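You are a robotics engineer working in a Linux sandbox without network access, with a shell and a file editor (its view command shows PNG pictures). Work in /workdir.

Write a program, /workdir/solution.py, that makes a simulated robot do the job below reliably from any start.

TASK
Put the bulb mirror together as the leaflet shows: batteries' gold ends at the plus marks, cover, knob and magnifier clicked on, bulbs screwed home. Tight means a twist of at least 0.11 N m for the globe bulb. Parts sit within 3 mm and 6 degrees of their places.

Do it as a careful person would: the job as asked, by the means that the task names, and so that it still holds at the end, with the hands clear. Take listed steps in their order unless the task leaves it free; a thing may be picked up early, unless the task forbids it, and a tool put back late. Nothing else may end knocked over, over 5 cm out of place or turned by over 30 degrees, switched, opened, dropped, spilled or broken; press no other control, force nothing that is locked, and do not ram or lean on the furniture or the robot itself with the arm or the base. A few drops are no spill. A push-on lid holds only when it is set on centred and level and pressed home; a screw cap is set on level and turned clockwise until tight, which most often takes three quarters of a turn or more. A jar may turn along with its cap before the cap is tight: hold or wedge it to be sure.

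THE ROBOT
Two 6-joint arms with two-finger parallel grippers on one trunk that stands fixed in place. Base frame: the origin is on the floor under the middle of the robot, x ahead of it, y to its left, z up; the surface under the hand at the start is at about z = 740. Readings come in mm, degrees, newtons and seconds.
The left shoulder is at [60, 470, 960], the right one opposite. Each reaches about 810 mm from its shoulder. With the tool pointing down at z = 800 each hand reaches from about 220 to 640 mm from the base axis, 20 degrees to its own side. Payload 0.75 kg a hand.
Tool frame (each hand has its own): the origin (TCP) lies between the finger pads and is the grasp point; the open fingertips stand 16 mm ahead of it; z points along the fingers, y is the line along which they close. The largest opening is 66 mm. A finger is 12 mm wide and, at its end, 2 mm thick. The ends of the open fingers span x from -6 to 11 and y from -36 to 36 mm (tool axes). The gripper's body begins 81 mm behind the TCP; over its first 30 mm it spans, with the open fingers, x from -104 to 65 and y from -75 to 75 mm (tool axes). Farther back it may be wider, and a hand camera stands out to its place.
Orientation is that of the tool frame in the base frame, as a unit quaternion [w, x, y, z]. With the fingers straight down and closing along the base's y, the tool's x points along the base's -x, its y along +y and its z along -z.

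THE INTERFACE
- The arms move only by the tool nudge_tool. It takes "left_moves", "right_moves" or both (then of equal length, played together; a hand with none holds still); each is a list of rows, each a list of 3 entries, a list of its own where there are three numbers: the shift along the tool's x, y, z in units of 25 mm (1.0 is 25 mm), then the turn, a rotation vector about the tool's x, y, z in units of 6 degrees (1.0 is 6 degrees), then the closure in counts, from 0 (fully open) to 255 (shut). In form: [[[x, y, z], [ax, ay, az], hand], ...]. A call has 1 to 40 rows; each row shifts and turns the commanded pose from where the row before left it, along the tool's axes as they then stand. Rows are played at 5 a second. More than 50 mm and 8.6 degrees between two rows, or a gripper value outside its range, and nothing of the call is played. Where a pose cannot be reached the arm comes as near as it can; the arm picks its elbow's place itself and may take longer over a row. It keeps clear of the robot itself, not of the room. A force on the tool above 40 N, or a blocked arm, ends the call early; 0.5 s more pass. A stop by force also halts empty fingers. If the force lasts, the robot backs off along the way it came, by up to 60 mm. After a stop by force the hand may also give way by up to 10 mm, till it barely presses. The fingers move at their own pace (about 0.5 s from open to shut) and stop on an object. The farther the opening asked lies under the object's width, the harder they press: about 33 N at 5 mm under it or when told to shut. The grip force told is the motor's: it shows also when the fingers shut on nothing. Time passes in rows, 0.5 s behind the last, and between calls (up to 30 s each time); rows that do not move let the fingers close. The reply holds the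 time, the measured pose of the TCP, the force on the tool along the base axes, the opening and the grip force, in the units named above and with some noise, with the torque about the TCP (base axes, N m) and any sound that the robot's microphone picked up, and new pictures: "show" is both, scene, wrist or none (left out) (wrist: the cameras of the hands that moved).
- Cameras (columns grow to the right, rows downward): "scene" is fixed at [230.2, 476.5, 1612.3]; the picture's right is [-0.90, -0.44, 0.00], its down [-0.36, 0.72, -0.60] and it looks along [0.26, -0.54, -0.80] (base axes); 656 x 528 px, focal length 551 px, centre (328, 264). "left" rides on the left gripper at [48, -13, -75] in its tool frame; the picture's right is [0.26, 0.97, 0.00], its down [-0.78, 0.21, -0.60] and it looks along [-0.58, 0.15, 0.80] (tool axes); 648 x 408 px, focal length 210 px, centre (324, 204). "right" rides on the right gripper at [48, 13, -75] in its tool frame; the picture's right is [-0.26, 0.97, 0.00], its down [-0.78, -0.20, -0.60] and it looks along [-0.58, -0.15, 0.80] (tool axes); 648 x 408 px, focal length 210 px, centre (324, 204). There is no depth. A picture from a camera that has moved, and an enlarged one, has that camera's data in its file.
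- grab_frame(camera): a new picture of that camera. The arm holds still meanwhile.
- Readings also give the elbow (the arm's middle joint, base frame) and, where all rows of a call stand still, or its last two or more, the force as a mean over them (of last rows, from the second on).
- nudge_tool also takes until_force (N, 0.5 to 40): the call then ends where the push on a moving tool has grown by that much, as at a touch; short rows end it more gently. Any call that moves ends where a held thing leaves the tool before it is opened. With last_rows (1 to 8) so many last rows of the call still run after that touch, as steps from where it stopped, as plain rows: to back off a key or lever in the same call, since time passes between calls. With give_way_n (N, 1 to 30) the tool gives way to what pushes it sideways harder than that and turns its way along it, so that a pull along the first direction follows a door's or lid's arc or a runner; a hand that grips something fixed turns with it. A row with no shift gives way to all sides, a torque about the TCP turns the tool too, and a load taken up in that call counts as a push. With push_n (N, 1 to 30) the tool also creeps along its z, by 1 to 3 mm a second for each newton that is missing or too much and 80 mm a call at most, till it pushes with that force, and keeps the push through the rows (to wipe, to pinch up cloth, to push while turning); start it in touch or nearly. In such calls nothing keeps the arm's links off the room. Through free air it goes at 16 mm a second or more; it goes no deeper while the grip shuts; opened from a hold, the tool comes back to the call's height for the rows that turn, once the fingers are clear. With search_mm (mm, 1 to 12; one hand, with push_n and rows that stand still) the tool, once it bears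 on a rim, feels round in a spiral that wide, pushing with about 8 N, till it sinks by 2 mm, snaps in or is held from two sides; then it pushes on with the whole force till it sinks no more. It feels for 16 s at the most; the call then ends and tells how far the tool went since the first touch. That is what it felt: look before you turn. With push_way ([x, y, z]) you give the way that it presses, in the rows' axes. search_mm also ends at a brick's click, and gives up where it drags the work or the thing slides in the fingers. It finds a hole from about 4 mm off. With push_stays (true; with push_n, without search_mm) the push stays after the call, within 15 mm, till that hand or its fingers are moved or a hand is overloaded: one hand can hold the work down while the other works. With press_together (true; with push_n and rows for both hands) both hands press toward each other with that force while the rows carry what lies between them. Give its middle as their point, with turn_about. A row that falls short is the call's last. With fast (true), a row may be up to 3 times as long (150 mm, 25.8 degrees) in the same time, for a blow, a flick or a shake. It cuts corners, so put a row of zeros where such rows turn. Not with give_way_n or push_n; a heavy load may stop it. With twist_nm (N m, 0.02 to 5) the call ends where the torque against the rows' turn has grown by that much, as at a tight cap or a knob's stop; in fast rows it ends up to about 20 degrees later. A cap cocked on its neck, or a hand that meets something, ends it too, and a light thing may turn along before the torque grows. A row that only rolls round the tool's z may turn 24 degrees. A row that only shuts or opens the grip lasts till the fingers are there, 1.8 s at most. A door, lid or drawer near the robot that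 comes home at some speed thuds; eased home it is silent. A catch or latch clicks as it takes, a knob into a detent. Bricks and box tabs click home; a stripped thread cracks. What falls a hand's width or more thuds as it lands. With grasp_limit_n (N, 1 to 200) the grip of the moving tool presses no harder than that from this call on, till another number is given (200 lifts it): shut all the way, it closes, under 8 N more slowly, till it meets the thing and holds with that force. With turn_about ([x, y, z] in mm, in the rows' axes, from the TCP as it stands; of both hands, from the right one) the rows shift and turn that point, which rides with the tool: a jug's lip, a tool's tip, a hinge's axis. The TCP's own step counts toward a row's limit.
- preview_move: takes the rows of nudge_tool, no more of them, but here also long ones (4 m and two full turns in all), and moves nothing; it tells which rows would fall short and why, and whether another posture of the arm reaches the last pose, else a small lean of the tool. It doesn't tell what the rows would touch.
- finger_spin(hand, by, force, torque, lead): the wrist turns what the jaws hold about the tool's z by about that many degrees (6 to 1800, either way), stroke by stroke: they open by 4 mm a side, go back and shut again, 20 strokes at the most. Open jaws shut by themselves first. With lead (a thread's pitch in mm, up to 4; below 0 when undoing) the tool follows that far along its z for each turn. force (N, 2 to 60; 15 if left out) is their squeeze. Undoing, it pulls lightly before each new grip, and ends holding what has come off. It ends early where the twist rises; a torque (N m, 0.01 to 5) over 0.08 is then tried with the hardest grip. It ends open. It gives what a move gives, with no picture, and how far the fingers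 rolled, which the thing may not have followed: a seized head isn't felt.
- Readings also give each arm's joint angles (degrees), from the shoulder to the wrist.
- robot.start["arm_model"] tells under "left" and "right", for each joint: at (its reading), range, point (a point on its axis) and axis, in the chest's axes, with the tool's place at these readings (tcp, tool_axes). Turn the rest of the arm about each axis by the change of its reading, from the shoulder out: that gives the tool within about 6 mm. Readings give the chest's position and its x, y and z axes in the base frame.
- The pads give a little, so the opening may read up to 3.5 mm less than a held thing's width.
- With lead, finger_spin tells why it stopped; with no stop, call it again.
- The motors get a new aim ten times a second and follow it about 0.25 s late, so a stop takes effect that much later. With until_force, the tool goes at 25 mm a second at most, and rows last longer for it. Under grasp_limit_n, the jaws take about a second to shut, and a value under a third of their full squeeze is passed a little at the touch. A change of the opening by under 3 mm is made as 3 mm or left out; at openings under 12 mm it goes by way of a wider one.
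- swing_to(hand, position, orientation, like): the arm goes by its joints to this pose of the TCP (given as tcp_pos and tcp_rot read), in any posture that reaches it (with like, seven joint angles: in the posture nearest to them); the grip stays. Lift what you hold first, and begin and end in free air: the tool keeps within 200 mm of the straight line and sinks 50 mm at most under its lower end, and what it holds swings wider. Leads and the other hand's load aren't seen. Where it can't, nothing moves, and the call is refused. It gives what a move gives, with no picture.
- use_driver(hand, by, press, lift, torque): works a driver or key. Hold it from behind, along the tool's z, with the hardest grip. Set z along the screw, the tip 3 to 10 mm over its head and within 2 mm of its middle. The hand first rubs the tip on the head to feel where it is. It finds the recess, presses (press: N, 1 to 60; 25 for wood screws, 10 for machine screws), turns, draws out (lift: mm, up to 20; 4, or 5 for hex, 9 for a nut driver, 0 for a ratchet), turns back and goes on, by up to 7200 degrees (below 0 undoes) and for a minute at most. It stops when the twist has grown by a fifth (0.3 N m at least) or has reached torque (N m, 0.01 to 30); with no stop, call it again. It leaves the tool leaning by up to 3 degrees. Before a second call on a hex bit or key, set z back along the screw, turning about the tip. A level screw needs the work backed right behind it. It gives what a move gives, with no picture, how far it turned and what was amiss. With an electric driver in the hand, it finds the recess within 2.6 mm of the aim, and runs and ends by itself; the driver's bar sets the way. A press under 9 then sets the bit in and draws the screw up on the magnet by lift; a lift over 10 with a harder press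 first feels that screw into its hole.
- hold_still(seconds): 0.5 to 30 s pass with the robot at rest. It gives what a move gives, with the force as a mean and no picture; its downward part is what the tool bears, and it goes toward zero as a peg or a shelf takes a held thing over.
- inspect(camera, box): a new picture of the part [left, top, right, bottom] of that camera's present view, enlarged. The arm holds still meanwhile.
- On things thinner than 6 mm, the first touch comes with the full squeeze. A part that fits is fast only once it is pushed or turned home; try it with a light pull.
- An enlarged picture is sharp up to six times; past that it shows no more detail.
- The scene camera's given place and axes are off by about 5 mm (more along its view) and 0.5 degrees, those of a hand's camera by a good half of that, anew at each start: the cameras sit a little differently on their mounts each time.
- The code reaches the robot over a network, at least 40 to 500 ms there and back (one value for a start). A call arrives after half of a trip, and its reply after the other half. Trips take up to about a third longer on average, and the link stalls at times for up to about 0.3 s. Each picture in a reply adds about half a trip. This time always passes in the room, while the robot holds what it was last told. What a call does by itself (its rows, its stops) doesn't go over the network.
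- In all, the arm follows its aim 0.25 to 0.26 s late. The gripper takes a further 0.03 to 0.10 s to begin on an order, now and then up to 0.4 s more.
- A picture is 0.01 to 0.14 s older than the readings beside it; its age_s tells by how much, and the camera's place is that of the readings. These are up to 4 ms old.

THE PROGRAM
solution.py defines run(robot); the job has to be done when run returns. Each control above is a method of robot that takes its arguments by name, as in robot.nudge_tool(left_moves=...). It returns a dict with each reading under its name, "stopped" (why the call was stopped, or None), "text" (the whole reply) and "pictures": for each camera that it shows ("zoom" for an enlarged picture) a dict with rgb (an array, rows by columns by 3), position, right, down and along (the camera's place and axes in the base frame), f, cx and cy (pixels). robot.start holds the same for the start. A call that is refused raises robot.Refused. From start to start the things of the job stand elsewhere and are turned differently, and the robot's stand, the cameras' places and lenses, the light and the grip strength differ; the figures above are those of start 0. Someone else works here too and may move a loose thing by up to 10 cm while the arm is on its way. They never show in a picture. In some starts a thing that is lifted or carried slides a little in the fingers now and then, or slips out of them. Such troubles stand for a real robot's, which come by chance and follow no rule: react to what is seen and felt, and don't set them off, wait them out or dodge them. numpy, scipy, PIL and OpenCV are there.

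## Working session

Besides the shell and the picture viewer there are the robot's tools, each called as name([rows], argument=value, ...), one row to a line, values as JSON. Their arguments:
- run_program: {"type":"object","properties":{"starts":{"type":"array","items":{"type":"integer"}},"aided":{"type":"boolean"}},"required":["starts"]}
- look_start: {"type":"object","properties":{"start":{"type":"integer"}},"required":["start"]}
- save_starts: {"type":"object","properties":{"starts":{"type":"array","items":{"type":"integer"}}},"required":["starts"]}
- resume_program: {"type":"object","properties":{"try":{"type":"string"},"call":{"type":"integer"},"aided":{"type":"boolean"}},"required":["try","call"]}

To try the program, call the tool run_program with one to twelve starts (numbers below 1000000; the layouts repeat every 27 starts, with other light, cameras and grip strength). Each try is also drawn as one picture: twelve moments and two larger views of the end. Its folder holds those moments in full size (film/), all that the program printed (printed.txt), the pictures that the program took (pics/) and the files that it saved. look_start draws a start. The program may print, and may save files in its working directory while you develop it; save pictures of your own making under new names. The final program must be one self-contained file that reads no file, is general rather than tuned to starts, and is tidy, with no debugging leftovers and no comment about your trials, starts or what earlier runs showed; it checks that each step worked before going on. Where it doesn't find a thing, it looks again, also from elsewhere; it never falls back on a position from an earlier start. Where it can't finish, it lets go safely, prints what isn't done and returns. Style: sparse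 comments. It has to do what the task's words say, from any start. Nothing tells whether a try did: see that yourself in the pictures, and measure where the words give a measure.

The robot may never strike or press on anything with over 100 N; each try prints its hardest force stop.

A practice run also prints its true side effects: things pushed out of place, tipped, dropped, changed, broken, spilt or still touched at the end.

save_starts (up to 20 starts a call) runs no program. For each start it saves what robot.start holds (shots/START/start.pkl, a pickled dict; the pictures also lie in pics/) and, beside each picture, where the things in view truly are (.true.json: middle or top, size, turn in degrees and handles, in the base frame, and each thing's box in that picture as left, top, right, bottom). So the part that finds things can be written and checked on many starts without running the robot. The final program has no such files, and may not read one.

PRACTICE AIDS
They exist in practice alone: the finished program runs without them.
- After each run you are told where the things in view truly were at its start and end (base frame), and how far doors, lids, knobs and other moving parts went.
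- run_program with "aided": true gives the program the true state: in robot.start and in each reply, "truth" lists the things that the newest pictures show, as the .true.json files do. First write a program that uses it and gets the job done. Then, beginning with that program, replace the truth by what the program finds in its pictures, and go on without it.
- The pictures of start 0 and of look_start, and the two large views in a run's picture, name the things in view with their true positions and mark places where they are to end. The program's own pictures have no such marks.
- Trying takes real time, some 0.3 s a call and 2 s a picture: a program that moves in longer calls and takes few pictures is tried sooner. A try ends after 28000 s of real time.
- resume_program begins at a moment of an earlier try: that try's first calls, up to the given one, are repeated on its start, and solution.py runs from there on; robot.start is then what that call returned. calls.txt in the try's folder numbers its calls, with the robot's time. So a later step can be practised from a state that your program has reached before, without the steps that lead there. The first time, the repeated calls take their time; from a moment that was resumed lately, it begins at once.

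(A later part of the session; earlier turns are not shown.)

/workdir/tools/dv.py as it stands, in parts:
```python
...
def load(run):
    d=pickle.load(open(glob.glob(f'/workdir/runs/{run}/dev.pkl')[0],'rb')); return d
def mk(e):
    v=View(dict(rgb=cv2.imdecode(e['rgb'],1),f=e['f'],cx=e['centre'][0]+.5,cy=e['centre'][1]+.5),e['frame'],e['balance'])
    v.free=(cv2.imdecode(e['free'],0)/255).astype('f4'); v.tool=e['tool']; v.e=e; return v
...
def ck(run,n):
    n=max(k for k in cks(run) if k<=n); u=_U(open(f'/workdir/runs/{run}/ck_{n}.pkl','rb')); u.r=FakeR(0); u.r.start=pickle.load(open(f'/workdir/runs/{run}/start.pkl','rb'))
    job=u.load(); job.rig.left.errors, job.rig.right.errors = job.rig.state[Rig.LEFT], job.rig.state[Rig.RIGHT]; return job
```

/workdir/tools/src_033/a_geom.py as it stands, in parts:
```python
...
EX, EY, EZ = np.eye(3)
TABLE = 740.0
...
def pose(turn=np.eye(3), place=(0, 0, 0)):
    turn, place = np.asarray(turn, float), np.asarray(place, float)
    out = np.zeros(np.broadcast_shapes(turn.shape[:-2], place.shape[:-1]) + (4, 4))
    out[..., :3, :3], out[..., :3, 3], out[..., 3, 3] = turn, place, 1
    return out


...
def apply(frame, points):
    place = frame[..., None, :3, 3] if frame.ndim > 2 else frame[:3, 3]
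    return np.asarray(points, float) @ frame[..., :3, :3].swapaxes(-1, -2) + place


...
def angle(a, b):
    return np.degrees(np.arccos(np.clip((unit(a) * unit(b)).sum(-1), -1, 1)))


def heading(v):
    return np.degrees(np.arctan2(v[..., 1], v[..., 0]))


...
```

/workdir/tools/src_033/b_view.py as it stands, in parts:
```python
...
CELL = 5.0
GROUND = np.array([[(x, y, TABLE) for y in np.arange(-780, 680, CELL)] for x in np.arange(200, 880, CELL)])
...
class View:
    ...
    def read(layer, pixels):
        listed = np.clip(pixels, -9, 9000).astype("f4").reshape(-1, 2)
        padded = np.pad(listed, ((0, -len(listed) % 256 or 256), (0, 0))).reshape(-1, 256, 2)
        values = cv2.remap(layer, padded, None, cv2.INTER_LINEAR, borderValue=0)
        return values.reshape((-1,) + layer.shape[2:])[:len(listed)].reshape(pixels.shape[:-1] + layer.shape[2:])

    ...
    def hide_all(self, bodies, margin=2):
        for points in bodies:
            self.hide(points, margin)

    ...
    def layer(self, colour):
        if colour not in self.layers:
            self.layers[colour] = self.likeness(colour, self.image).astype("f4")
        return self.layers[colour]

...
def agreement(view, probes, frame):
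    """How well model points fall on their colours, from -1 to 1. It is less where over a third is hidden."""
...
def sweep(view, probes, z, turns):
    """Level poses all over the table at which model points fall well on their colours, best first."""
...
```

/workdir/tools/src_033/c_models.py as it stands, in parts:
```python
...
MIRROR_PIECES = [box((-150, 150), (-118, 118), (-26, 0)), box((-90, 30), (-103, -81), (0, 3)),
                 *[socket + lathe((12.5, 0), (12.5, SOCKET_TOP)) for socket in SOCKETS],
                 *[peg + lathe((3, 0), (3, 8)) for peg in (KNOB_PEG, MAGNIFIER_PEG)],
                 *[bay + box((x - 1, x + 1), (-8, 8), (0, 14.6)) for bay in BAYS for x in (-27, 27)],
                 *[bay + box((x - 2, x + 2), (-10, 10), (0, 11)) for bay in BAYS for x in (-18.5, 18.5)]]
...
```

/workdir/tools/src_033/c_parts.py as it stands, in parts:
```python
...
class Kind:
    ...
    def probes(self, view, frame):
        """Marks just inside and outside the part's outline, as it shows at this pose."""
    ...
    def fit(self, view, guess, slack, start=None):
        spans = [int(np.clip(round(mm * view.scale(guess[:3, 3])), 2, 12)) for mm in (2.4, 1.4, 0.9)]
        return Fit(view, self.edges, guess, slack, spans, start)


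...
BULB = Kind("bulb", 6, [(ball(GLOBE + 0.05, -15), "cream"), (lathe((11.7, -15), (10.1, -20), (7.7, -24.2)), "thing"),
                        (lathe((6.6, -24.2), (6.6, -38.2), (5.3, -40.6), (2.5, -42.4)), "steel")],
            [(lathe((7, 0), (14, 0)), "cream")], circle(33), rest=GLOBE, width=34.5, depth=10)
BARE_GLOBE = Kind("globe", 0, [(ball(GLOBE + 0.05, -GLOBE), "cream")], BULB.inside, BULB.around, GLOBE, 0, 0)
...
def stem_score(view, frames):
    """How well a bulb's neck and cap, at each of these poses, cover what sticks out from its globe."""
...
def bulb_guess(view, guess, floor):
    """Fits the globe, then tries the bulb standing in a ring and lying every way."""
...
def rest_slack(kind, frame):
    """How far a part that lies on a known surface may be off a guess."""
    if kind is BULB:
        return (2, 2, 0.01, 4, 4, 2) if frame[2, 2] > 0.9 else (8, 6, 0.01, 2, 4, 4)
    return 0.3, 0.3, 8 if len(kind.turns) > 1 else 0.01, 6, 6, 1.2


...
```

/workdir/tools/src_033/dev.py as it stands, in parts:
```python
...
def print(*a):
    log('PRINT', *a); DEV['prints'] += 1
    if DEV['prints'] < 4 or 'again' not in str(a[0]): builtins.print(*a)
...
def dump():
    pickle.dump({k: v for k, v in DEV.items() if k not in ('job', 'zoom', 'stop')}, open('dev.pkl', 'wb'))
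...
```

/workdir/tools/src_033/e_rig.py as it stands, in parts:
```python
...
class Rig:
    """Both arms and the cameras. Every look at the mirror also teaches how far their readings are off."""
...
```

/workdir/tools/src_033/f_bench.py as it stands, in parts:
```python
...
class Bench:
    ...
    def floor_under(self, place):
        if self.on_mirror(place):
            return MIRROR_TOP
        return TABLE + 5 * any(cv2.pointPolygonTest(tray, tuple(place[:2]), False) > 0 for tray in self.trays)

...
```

```bash
cd /workdir && cat > tools/cands.py <<'E'
exec(open('/workdir/tools/dv.py').read())
out=[]
for dd in sorted(glob.glob(f'/workdir/runs/{sys.argv[1]}_start*')):
    run=dd.split('/')[-1]; d=load(run); job=ck(run,60); b=job.bench
    allb=[np.array(t['centre']) for t in d['views'][0]['truth'] if t['name']=='globe bulb']
    for e in d['views']:
        if e['tag']!='observe' or e['act'] not in('survey','search_round'): continue
        v=mk(e); b.rig.state[Rig.MIRROR]=[*e['mirror'][:2,3],heading(e['mirror'][:,0])]
        v.hide_all([apply(e['mirror'],p) for p in MIRROR_PIECES]); kind=BULB
        T=[np.array(t['centre']) for t in e['truth'] if t['name']=='globe bulb']
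        marks=[(pts,v.layer(c),1) for pts,c in kind.inside]+[(kind.around,v.layer('ground'),0.8)]
        for g,s in sweep(v,marks,TABLE+22,kind.turns)[:8]:
            p=g[:3,3]; a=agreement(v,marks,g)
            if norm(p-v.eye)>2.6*v.f or angle(v.eye-p,EZ)>58 or a<0.5: continue
            guess=bulb_guess(v,g,b.floor_under(p)); fit=kind.fit(v,guess,rest_slack(kind,guess),guess)
            c=apply(fit.pose,(0,0,-11.5)); near=min([norm((t-c)[:2]) for t in T],default=999)
            out.append((run,e['n'],e['side'],*fit.pose[:3,3],near,a,agreement(v,BARE_GLOBE.probes(v,fit.pose),fit.pose),fit.share,stem_score(v,fit.pose[None])[0],norm(p-v.eye)/v.f,b.strange[tuple(np.clip(((fit.pose[:2,3]-GROUND[0,0,:2])/CELL).round().astype(int),0,np.array(GROUND.shape[:2])-1))]))
pickle.dump(out,open(f'/tmp/cands_{sys.argv[1]}.pkl','wb'))
E
(python3 tools/cands.py 031 & python3 tools/cands.py 033; wait) 2>&1 | tail -5; cat > /tmp/t.py <<'E'
import pickle,numpy as np
R=pickle.load(open('/tmp/cands_031.pkl','rb'))+pickle.load(open('/tmp/cands_033.pkl','rb'))
A=np.array([r[3:] for r in R]); x,y,z,near,a,pr,sh,st,far,hs=A.T; sc=.75*pr+.25*sh; true=near<22
print(len(R),true.sum())
for lo,hi in ((-1,.2),(.2,.3),(.3,.35),(.35,.4),(.4,.45),(.45,.5),(.5,.55),(.55,.6),(.6,.7),(.7,1.1)):
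    m=(sc>lo)&(sc<=hi)&(a>.58); print(lo,hi,'true',(m&true).sum(),'false',(m&~true).sum(),'false in tub area',(m&~true&(y>340)&(x>540)).sum(), 'share t/f',np.round([np.median(sh[m&true]) if (m&true).any() else 0,np.median(sh[m&~true]) if (m&~true).any() else 0],2))
for r,s,t in zip(R,sc,true):
    if s>.3 and r[7]>.58 and r[4]>340 and r[3]>540 and s<.6: print(r[0][4:],r[1],r[2][0],np.round(r[3:6]),'T' if t else 'F','sc %.2f'%s,np.round(r[7:12],2))
E
python3 /tmp/t.py
```

```text
935 560
-1 0.2 true 1 false 33 false in tub area 7 share t/f [0.   0.13]
0.2 0.3 true 2 false 62 false in tub area 11 share t/f [0.38 0.19]
0.3 0.35 true 5 false 23 false in tub area 2 share t/f [0.42 0.22]
0.35 0.4 true 3 false 28 false in tub area 0 share t/f [0.47 0.28]
0.4 0.45 true 11 false 21 false in tub area 0 share t/f [0.57 0.38]
0.45 0.5 true 21 false 9 false in tub area 0 share t/f [0.6  0.53]
0.5 0.55 true 33 false 14 false in tub area 0 share t/f [0.67 0.56]
0.55 0.6 true 50 false 19 false in tub area 0 share t/f [0.66 0.63]
0.6 0.7 true 191 false 13 false in tub area 0 share t/f [0.75 0.61]
0.7 1.1 true 240 false 5 false in tub area 0 share t/f [0.83 0.82]
start37 32 l [637. 388. 759.] F sc 0.31 [0.7  0.29 0.37 0.73 2.4 ]
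start47 29 l [592. 386. 759.] T sc 0.54 [0.7  0.52 0.6  1.17 1.62]
start52 34 s [651. 342. 764.] T sc 0.58 [0.93 0.51 0.78 0.86 2.31]
start35 119 l [606. 370. 759.] F sc 0.31 [0.67 0.37 0.13 0.99 1.16]
start74 31 l [592. 384. 759.] T sc 0.53 [0.7  0.51 0.58 1.13 1.76]
start74 32 l [591. 385. 759.] T sc 0.48 [0.71 0.48 0.48 1.27 1.97]
start74 36 s [602. 381. 759.] T sc 0.45 [0.63 0.42 0.56 0.98 2.45]
start74 720 s [602. 380. 759.] T sc 0.46 [0.63 0.45 0.49 0.98 2.46]
start74 733 l [592. 384. 759.] T sc 0.47 [0.68 0.41 0.68 1.14 1.81]
start74 738 s [602. 380. 759.] T sc 0.48 [0.63 0.45 0.55 0.97 2.45]
start74 753 l [581. 372. 782.] T sc 0.47 [0.8  0.39 0.68 0.16 2.06]
start74 755 l [592. 384. 759.] T sc 0.35 [0.61 0.31 0.46 1.24 2.39]
start74 758 s [602. 380. 759.] T sc 0.47 [0.63 0.46 0.51 0.98 2.45]
start74 771 l [592. 384. 759.] T sc 0.56 [0.7  0.56 0.56 1.07 1.59]
```

```bash
cd /workdir && wc -l src/[a-h]_*.py && cat build.sh
```

```text
    82 src/a_geom.py
   287 src/b_view.py
   140 src/c_models.py
   200 src/c_parts.py
   259 src/d_arm.py
   159 src/e_rig.py
   208 src/f_bench.py
   312 src/g_plan.py
   497 src/h_job.py
  2144 total
#!/bin/bash
# usage: build.sh dev ['resume=("018_start0",98), stop=lambda job: ...'] | exp [name] | final
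cd /workdir
case $1 in
 exp) cat src/[a-w]_*.py src/dev.py src/${2:-exp}.py > solution.py;;
 dev) (cat src/[a-w]_*.py src/dev.py; printf 'def run(robot):\n    dev_run(robot, %s)\n' "$2") > solution.py;;
 final) cat src/[a-w]_*.py > solution.py;;
esac
python -c "import ast;ast.parse(open('solution.py').read())"
```

```bash
cd /workdir && cat src/h_job.py
```

```text
# ---------------------------------------------------------------- the job

# How high over its seat a part passes clear, and how low it has to come to count as having entered.
CLEAR_AT = {BATTERY: 15, COVER: 20, KNOB: 11, MAGNIFIER: 11, BULB: 12}
ENTERED_AT = {BATTERY: 7, COVER: 6, KNOB: 5, MAGNIFIER: 5, BULB: 4}
# Where to aim, ahead and sideways, after so many misses.
HOPS = 1.7 * np.array([(0, 0, 0), (0, 0, 0), (1, 0, 0), (-1, 0, 0), (0, 1, 0), (0, -1, 0)])
# Pushes along the mirror that slide a battery's nub off its terminal, or the cover off the holder's base.
SHOVES = {BATTERY: [-EX], COVER: [EX, -EX, EY, -EY]}
THREAD_PITCH, LAST_ROLL = 2.8, 160
# The wrist's roll and the camera's distance for the looks at the mirror that calibrate an arm.
CALIBRATION_VIEWS = [(0, 290), (60, 220), (130, 220), (0, 195), (-60, 220), (-130, 220),
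                     (-30, 250), (30, 250), (0, 270)]


class Job:
    def __init__(self, robot):
        self.rig = Rig(robot)
        self.arms, self.bench = self.rig.arms, Bench(self.rig)
        self.planner = Planner(self.bench)
        self.parking = {arm: self.rig.parking_place(arm) for arm in self.arms}
        self.mirror_known, self.in_reach_for, self.worker = False, None, self.rig.right

    @property
    def mishaps(self):
        """What may go wrong in a step: a failed check, a refused call, or a picture that no fit makes sense of."""
        return Trouble, self.rig.robot.Refused, ValueError, cv2.error

    # moving and looking

    def park(self, arms):
        for arm in arms:
            if norm((self.parking[arm] - arm.frame)[:3, 3]) > 30:
                arm.travel(self.parking[arm], self.bench.relief())

    def move(self, arm, goal, **options):
        self.park([other for other in self.arms if other is not arm])
        self.worker = arm
        return arm.travel(goal, self.bench.relief(), **options)

    def look_from(self, arm, goal):
        return self.rig.look(arm, self.move(arm, goal, rest=2, show="wrist"))

    def look_at(self, arm, tool, away=80):
        """Looks from a little way back of a tool pose."""
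        frames = np.array([shift(0, 0, away * up) @ tool @ shift(0, 0, -away * back)
                           for back, up in ((0.85, 0.2), (0.6, 0.45), (0.3, 0.7), (0, 0.9), (0, 0.55))])
        cost = effort(arm, frames, self.bench.relief(), hand_skin(arm.width)) + 0.7 * np.arange(len(frames))
        return self.look_from(arm, frames[cost.argmin() if cost.min() < HOPELESS else -1])

    def look_over(self, arm, place, distance):
        """Looks at all that is round a place."""
        frames, fault = self.rig.viewpoints(arm, place * [1, 1, 0] + circle(110, MIRROR_TOP), distance)
        relief = self.bench.relief()
        fault += 9 * (relief.depths(frames, hand_skin(arm.width), relief.wide)[0] > -45)
        return self.look_from(arm, frames[fault.argmin()])

    def find_mirror(self):
        """Looks for the mirror anywhere on the table, from above and then from each hand."""
        rig = self.rig
        self.park([arm for arm in self.arms if not arm.load])
        for arm in (None, *([arm for arm in self.arms if arm.load] or self.arms)):
            view = self.look_from(arm, arm.pointing([400, arm.sign * 120, 1010], -EZ)) if arm else rig.overview()
            for guess, _ in sweep(view, mirror_probes(view), MIRROR_TOP, range(0, 360, 10))[:2]:
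                rig.expect_mirror(guess, 12)
                close = rig.look(arm) if arm else rig.zoom(None, apply(guess, box((-175, 175), (-140, 140), (0,))))
                close.hide_all(self.bench.fitted_pieces())
                if rig.fit_mirror(close, 0.66) is not None:
                    self.mirror_known, self.in_reach_for = True, None
                    return
        raise Trouble("the mirror was not found")

    def follow_mirror(self, view, least, doubts=(1.5, 12)):
        """Whether a view shows the mirror at or near its known place."""
        view.hide_all(self.bench.fitted_pieces(), 4)
        spread = self.rig.spread.copy()
        for doubt in doubts:
            self.rig.doubt_mirror(doubt)
            if self.rig.fit_mirror(view, least + 0.005 * doubt) is not None:
                return True
            self.rig.spread = spread.copy()
        return False

    def sight_mirror(self, arm, tool, away=65):
        """Measures the mirror from near a tool pose. Where glare spoils that, a wider view has to bear it out."""
        close = self.look_at(arm, tool, away)
        if self.follow_mirror(close, 0.65):
            return
        if not self.follow_mirror(self.look_over(arm, self.rig.mirror[:3, 3], 220), 0.6):
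            self.mirror_known = False
            raise Trouble("the mirror is not where it was")
        self.follow_mirror(self.look_at(arm, tool, away), 0.42, (0.5,))

    def calibrate(self, arm):
        rig, mounts, good = self.rig, [], 0
        for roll, distance in CALIBRATION_VIEWS:
            frames, fault = rig.viewpoints(arm, apply(rig.mirror, FRAME_EDGE[0][::4]), distance, roll, 20)
            places = frames[:, :3, 3] - rig.mirror[:3, 3]
            fault += 9 * ((places[:, 0] > 10) | (places[:, 2] < 80))
            reply = self.move(arm, frames[fault.argmin()], rest=2, show="wrist")
            mount, share = mount_by_fingers(arm, rig.hand_view(arm, reply["pictures"][arm.side], masked=False))
            if share > 0.6:
                mounts.append(step_of(inv(arm.given_mount) @ mount))
                arm.mount = arm.given_mount @ moved(np.median(mounts, axis=0))
            good += rig.fit_mirror(rig.look(arm, reply)) is not None
            if good == 6:
                break
        if good < 3 or not mounts:
            self.mirror_known = False
            raise Trouble(f"the {arm.side} hand's camera could not be calibrated")
        arm.calibrated = True

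    def loose(self, kind):
        return [part for part in self.bench.loose if part.kind is kind]

    def survey(self, kind=None):
        """Looks the table over: all of it, or till a part of this kind is found."""
        self.bench.sharpness[:] = 0
        for arm in sorted(self.arms, key=lambda arm: arm is not self.worker):
            arm.grip(OPENING)
            for _ in range(4):
                gain, frame = self.planner.lookout(arm)
                if gain < 0.03 or self.loose(kind):
                    break
                self.bench.observe(self.look_from(arm, frame))
        if not self.loose(kind):
            self.park(self.arms)
            self.bench.observe(self.rig.overview())
        self.bench.chart()

    def search_round(self, arm, place):
        """Looks for loose parts round a place, on the mirror and beside it."""
        arm.lost_at = None
        arm.grip(OPENING)
        view = self.look_over(arm, place, 220)
        if self.bench.on_mirror(place, 100):
            self.follow_mirror(view, 0.65)
            self.bench.observe(view, on_mirror=True)
        self.bench.observe(view)

    def close_fit(self, arm, kind, guess, slack, hidden=()):
        """Fits a part in an enlarged picture. Gives the fit and the view."""
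        view = self.rig.zoom(arm, apply(guess, kind.hull + 9 * unit(kind.hull)))
        view.hide_all(hidden)
        near, sought = (kind.fit(view, guess, slack, start) for start in (guess, kind.seek(view, guess, slack)))
        return sought if sought.share > near.share + 0.06 else near, view

    def sight_part(self, arm, part, tool):
        """Measures a loose part from near a tool pose. Tells whether it points another way than it seemed to."""
        kind, bench, place, axis = part.kind, self.bench, part.place, part.pose[:3, 2]
        arm.grip(OPENING)
        bench.observe(self.look_at(arm, tool), bench.on_mirror(place))
        if part not in bench.loose or part.kind is not kind or norm(part.place - place) > 25:
            raise Trouble(f"the {kind.name} has been moved")
        others = bench.loose_pieces(but=[part])
        slack = perch_slack(kind) if bench.on_mirror(place) else rest_slack(kind, part.pose)
        fit, view = self.close_fit(arm, kind, part.pose, slack, others)
        if fit.share < 0.38:
            bench.loose.remove(part)
            raise Trouble(f"the {kind.name} is not where it was")
        part.pose = find_cap(view, fit.pose) if kind is BULB and fit.pose[2, 2] < 0.9 else fit.pose
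        return angle(axis, part.pose[:3, 2]) > 15

    def view_load(self, arm, turn, slip):
        """Measures how the part sits in the hand."""
        load, guess = arm.load, arm.frame @ arm.load.pose
        askew = turn if load.kind is BULB else 1.0
        axes = np.kron(np.eye(2), load.pose[:3, :3])
        slack = axes.T @ spread_of([askew, turn, askew, slip, 0.3, slip]) @ axes
        fit, view = self.close_fit(arm, load.kind, guess, slack)
        if fit.share > 0.5:
            load.pose = inv(view.tool) @ fit.pose
        if load.kind is BULB:
            frame, score = aim_cap(view, pose(guess[:3, :3], (view.tool @ load.pose)[:3, 3]))
            if score > 1.1:
                load.pose = inv(view.tool) @ frame

    # handling

    def come_down(self, arm, goal, point, clear):
        """Takes exact aim over the goal, and goes down from the clear height till the tool is held up."""
        for _ in range(3):
            self.move(arm, shift(0, 0, clear + 4 * STAGE) @ goal)
            if arm.descend(shift(0, 0, clear) @ goal, point) < 1.1:
                break
        arm.clicked = False
        arm.descend(goal, point, aiming=False)

    def grab(self, arm, grasp, width):
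        """Comes down round a thing and grips it."""
        opening = arm.width
        arm.go(shift(0, 0, 4 * STAGE) @ grasp)
        arm.descend(grasp)
        if (arm.frame - grasp)[2, 3] < 3.5:
            arm.grip(0, grasp_limit_n=200)
            if abs(arm.width - width) < 3.5:
                return
            arm.grip(opening)
        arm.rise(35)
        raise Trouble(f"the {arm.side} hand missed its grip")

    def pull_mirror(self, pull):
        """Slides the mirror over the table by one of its empty sockets."""
        arm, before = pull.arm, self.rig.mirror
        tools = inv(before) @ pull.tools
        arm.grip(gape(KNOB))
        self.sight_mirror(arm, before @ tools[0], 80)
        if norm((self.rig.mirror - before)[:3, 3]) > 10:
            return
        tools = self.rig.mirror @ tools
        self.move(arm, shift(0, 0, 25) @ tools[0])
        self.grab(arm, tools[0], 24)
        start, path = arm.frame, arm.joints_for(tools[1:])
        drag = 8 * unit((tools[-1] - tools[0])[:3, 3])
        ahead = np.array([min(1, n / 4) * arm.torques(q, (0, 0, 0), drag) / STIFFNESS for n, q in enumerate(path, 1)])
        arm.follow(path, ahead)
        arm.relax()
        arm.grip(gape(KNOB))
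        self.rig.expect_mirror(arm.frame @ inv(start) @ self.rig.mirror, 10)
        self.sight_mirror(arm, arm.frame, 80)

    def roll_out(self, part, arm, tools):
        """Strokes a bulb with the shut fingers, so that it rolls toward a place where it can be gripped."""
        before = part.place
        if self.sight_part(arm, part, tools[0]):
            raise Trouble("the bulb lies otherwise than it seemed")
        tools = shift(part.place - before) @ tools
        arm.grip(0)
        self.come_down(arm, tools[0], FINGERTIP, 10)
        arm.go(tools[1], pace=3, rest=2)
        arm.rise(30)
        self.bench.loose.remove(part)
        self.search_round(arm, part.place)

    def fetch(self, step, seat):
        kind, bench = seat.kind, self.bench
        if not self.loose(kind):
            self.survey(kind)
        for arm in self.arms:
            if not self.loose(kind):
                self.search_round(arm, self.rig.mirror[:3, 3])
        if not self.loose(kind):
            raise Trouble(f"no {kind.name} was found")
        cost, arm, part, grasp = self.planner.pickup(seat, self.loose(kind), self.arms)
        stroke = cost > 8 and kind is BULB and self.planner.stroke(part)
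        if stroke:
            return self.roll_out(part, *stroke)
        hindered = cost > 11 and not bench.on_mirror(part.place) and bench.wanted(BULB)
        pull = hindered and self.planner.pull_aside(step, seat, self.loose(kind), cost)
        if pull:
            return self.pull_mirror(pull)
        if len(part.tried) > 3 or self.planner.stretch(part.place).min() > 760:
            bench.loose.remove(part)
            raise Trouble(f"the {kind.name} has to be found anew")
        if cost >= HOPELESS - 10:
            arm = self.planner.nearer_arm(part.place)
            way = leanings([heading(part.place - arm.shoulder)], np.array([35]))[0]
            part.tried.append(arm.pointing(part.place, way, CHANCE.uniform(-30, 30)))
            self.sight_part(arm, part, part.tried[-1])
            raise Trouble(f"the {kind.name} cannot be gripped as it seemed to lie")
        turned = self.sight_part(arm, part, grasp)
        true_cost, _, _, grasp = self.planner.pickup(seat, [part], [arm])
        part.tried.append(grasp)
        if true_cost > (8 if turned else max(cost, 6) + 5):
            raise Trouble(f"the {kind.name} lies otherwise than it seemed")
        self.pick_up(arm, part, grasp)

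    def pick_up(self, arm, part, grasp):
        kind, bench = part.kind, self.bench
        arm.grip(gape(kind))
        view = self.look_from(arm, shift(0, 0, 30) @ grasp)
        if bench.is_gone(part, view):
            bench.loose.remove(part)
            raise Trouble(f"the {kind.name} has been moved")
        held = inv(grasp) @ upright(part)
        self.grab(arm, self.planner.over_rims(part, grasp), kind.width)
        held[[0, 2], 3] = (inv(arm.frame) @ part.pose)[[0, 2], 3]
        bench.loose.remove(part)
        arm.load = Part(kind, held)
        arm.rise(35, rest=2)
        self.view_load(arm, 10 if kind is BULB or bench.on_mirror(part.place) else 3, 2)

    def lay_down(self, arm, tool):
        load = arm.load
        self.move(arm, shift(0, 0, 10) @ tool)
        arm.descend(tool, aiming=False)
        arm.let_go(gape(load.kind))
        self.bench.loose.append(Part(load.kind, arm.frame @ load.pose))
        arm.rise(35)

    def insert(self, arm, seat):
        """Sets the held part into its seat, or lays it down to be taken in a better way."""
        kind, load = seat.kind, arm.load

        def plan():
            cost, frames = self.planner.fitting(arm, seat, load.pose[None], self.bench.relief())
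            return cost[0] + len(load.tried), frames[0]

        cost, goal = plan()
        if cost > 5:
            other, spot = self.planner.laying(arm, seat)
            if other < cost or cost >= HOPELESS:
                return self.lay_down(arm, spot)
        self.sight_mirror(arm, goal)
        self.view_load(arm, 6, 2.5)
        cost, goal = plan()
        if cost >= HOPELESS:
            return
        shoves = [self.rig.mirror[:3, :3] @ way for way in SHOVES.get(kind, [])]
        bias = sum(shoves, np.zeros(3))
        goal = shift(about(EZ, heading(goal[:3, 1]) + 90) @ HOPS[seat.misses % len(HOPS)] - 0.6 * bias) @ goal
        point = apply(load.pose, BULB_TIP * (kind is BULB))

        def held_up():
            return arm.miss(goal, point)[2] > ENTERED_AT[kind] and not arm.clicked

        self.come_down(arm, goal, point, CLEAR_AT[kind])
        arm.bear(goal, point, 2 if kind is BULB else 5)
        for way in shoves:
            if not arm.clicked:
                arm.bear(goal, point, 5, 4.5 * way)
        if held_up():
            arm.bear(goal, point, 4 if kind is BULB else 9)
        if held_up():
            load.tried.append(goal)
            seat.misses += 1
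            arm.rise(25)
            raise Trouble(f"{seat.name} did not enter")
        if kind is not BULB and not arm.clicked:
            arm.bear(goal, point, 13, 5 * bias)
        arm.relax()
        arm.let_go(kind.width + 10)
        seat.filled, seat.arm, seat.tool, seat.presses = True, arm, inv(self.rig.mirror) @ goal, 0
        arm.rise(25)
        seat.clicked = arm.clicked and kind is not BULB

    def inspect_seat(self, arm, seat, tool):
        """The pose of the part in this seat, against its right one. One that is askew or gone is loose again."""
        arm.grip(OPENING)
        self.sight_mirror(arm, tool)
        kind, place = seat.kind, self.rig.mirror @ seat.pose
        if kind is BULB:
            others = self.bench.fitted_pieces(but=[seat])
            fit, _ = self.close_fit(arm, kind, shift(0, 0, LOOSE_FIT / 2) @ place, (3, 3, 2, 1.5, 1.5, 4), others)
        else:
            fit, _ = self.close_fit(arm, kind, shift(0, 0, 0 if seat.clicked else 2) @ place, perch_slack(kind))
        miss = inv(place) @ fit.pose
        aside = norm(miss[:2, 3])
        askew = aside > 5 if kind is BULB else aside > 3 or angle(miss[:3, 2], EZ) > 7 or seat.presses > 1
        if not seat.clicked and (fit.share < 0.4 or askew):
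            seat.filled, seat.misses = False, seat.misses + 1
            if fit.share < 0.4:
                arm.lost_at = place[:3, 3]
            else:
                self.bench.loose.append(Part(kind, fit.pose, blur=0.1))
            raise Trouble(f"{seat.name} does not sit right")
        return miss

    def press_home(self, seat):
        """Presses on the part with the shut fingers, harder and harder, till it clicks."""
        arm, kind = seat.arm, seat.kind
        if not seat.clicked:
            top = self.rig.mirror @ seat.pose @ shift(0, 0, kind.hull[:, 2].max())
            tool = pose((self.rig.mirror @ seat.tool)[:3, :3], top[:3, 3]) @ shift(-FINGERTIP)
            arm.grip(0)
            self.come_down(arm, tool, FINGERTIP, 8)
            for force in (10, 16, 21, 25, 29, 33):
                done = arm.clicked or arm.bear(tool, FINGERTIP, force, rest=1)["stopped"]
                if done or norm(arm.read("wrist_force")) > 33:
                    break
            arm.rise(25)
            seat.clicked, seat.presses = arm.clicked, seat.presses + 1
        self.inspect_seat(arm, seat, self.rig.mirror @ seat.tool)
        if not seat.clicked:
            raise Trouble(f"{seat.name} did not click")
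        seat.done = True

    def screw_home(self, seat, arm, way):
        """Rolls the bulb down with a light grip, stroke by stroke, and tightens it."""
        centre = self.planner.entry(seat)[:3, 3]

        def tool(roll):
            return arm.pointing(centre, way, roll) @ shift(0, 0, -8)

        def easy_roll(rolls, span):
            # With the closing line in the plane of the tool's lean, the pads neither tip the bulb nor add a twist.
            return max(rolls, key=lambda roll: abs(tool(roll + span / 2)[2, 1]) - abs(roll - arm.q[5]) / 4000)

        def take(roll, force):
            arm.renew_aim()
            arm.roll(roll - arm.q[5], rest=1)
            fit, _ = self.close_fit(arm, BULB, shift(centre), (1, 1, 1, 4, 4, 2), self.bench.fitted_pieces(but=[seat]))
            if fit.share > 0.6:
                centre[:] = fit.pose[:3, 3]
            if arm.descend(tool(roll)) > 1.5:
                arm.descend(tool(roll))
            arm.grip(0, grasp_limit_n=force)
            if abs(arm.width - BULB.width) > 3.5:
                raise Trouble(f"{seat.name} could not be gripped")

        def tighten():
            take(easy_roll(range(-140, 111, 10), 36), 20)
            stop = arm.roll(36, pace=4, rest=3, twist_nm=0.33)["stopped"]
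            tight = "torque" in stop if stop else -arm.read("wrist_torque") @ arm.frame[:3, 2] > 0.22
            arm.grip(48)
            return tight

        height = np.clip(self.inspect_seat(arm, seat, tool(-60))[2, 3], 0, LOOSE_FIT)
        centre[:] = apply(self.rig.mirror @ seat.pose, height * EZ)
        first = easy_roll(range(-150, -89, 5), 60)
        arm.grip(48)
        self.move(arm, shift(0, 0, 6) @ tool(first))
        for _ in range(8):
            take(first, 9)
            pace = 24 if height > 2.5 else 14
            stop = arm.roll(LAST_ROLL - first, pace, twist_nm=0.07 + 0.1 * norm(way[:2]))["stopped"]
            sunk = THREAD_PITCH * (arm.q[5] - first) / 360
            height, centre[2] = height - sunk, centre[2] - sunk
            arm.grip(48)
            if (stop or height < -1) and tighten():
                seat.done = self.inspect_seat(arm, seat, tool(np.clip(arm.q[5], -90, 90)))[2, 3] < 3.5
                break
        if not seat.done:
            raise Trouble(f"{seat.name} did not screw home")

    # the order of work

    def advance(self, step):
        """Does the next thing that this step needs."""
        if not self.mirror_known:
            return self.find_mirror()
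        for arm in self.arms:
            if not arm.calibrated:
                return self.calibrate(arm)
        if not self.bench.charted:
            return self.survey()
        seat = max((seat for seat in step if not seat.done),
                   key=lambda seat: (seat.filled, self.planner.stretch(self.planner.entry(seat)[:3, 3]).min()))
        for arm in self.arms:
            if arm.load:
                return self.insert(arm, seat)
            if arm.lost_at is not None:
                return self.search_round(arm, arm.lost_at)
        pull = self.in_reach_for is not step and self.planner.pull_into_reach(step)
        if pull:
            return self.pull_mirror(pull)
        screwing = seat.kind is BULB and self.planner.screwing(seat)
        if screwing is None:
            self.in_reach_for = None
            raise Trouble(f"{seat.name} is out of reach")
        self.in_reach_for = step
        if not seat.filled:
            return self.fetch(step, seat)
        return self.screw_home(seat, *screwing) if screwing else self.press_home(seat)

    def complete(self, step):
        troubles = 0
        for _ in range(30 + 20 * len(step)):
            if all(seat.done for seat in step) or troubles > 9 + 5 * len(step):
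                break
            try:
                self.advance(step)
            except self.mishaps as trouble:
                print(f"{trouble}; trying again")
                troubles += 1
                self.free_hands()
        return all(seat.done for seat in step)

    def free_hands(self):
        for arm in self.arms:
            if arm.closure == 255 and not arm.load:
                arm.grip(arm.width + 12)

    def withdraw(self):
        for arm in sorted(self.arms, key=lambda arm: arm is not self.worker):
            for _ in range(3):
                try:
                    if arm.load:
                        self.lay_down(arm, self.planner.laying(arm)[1])
                    self.park([arm])
                    break
                except self.mishaps as trouble:
                    print(trouble)

    def work(self):
        for step in self.bench.steps:
            if not self.complete(step):
                break
        self.withdraw()
        left = [seat.name for seat in self.bench.seats if not seat.done]
        print("Not done: " + ", ".join(left) if left else "The bulb mirror is put together.")


def run(robot):
    Job(robot).work()
```

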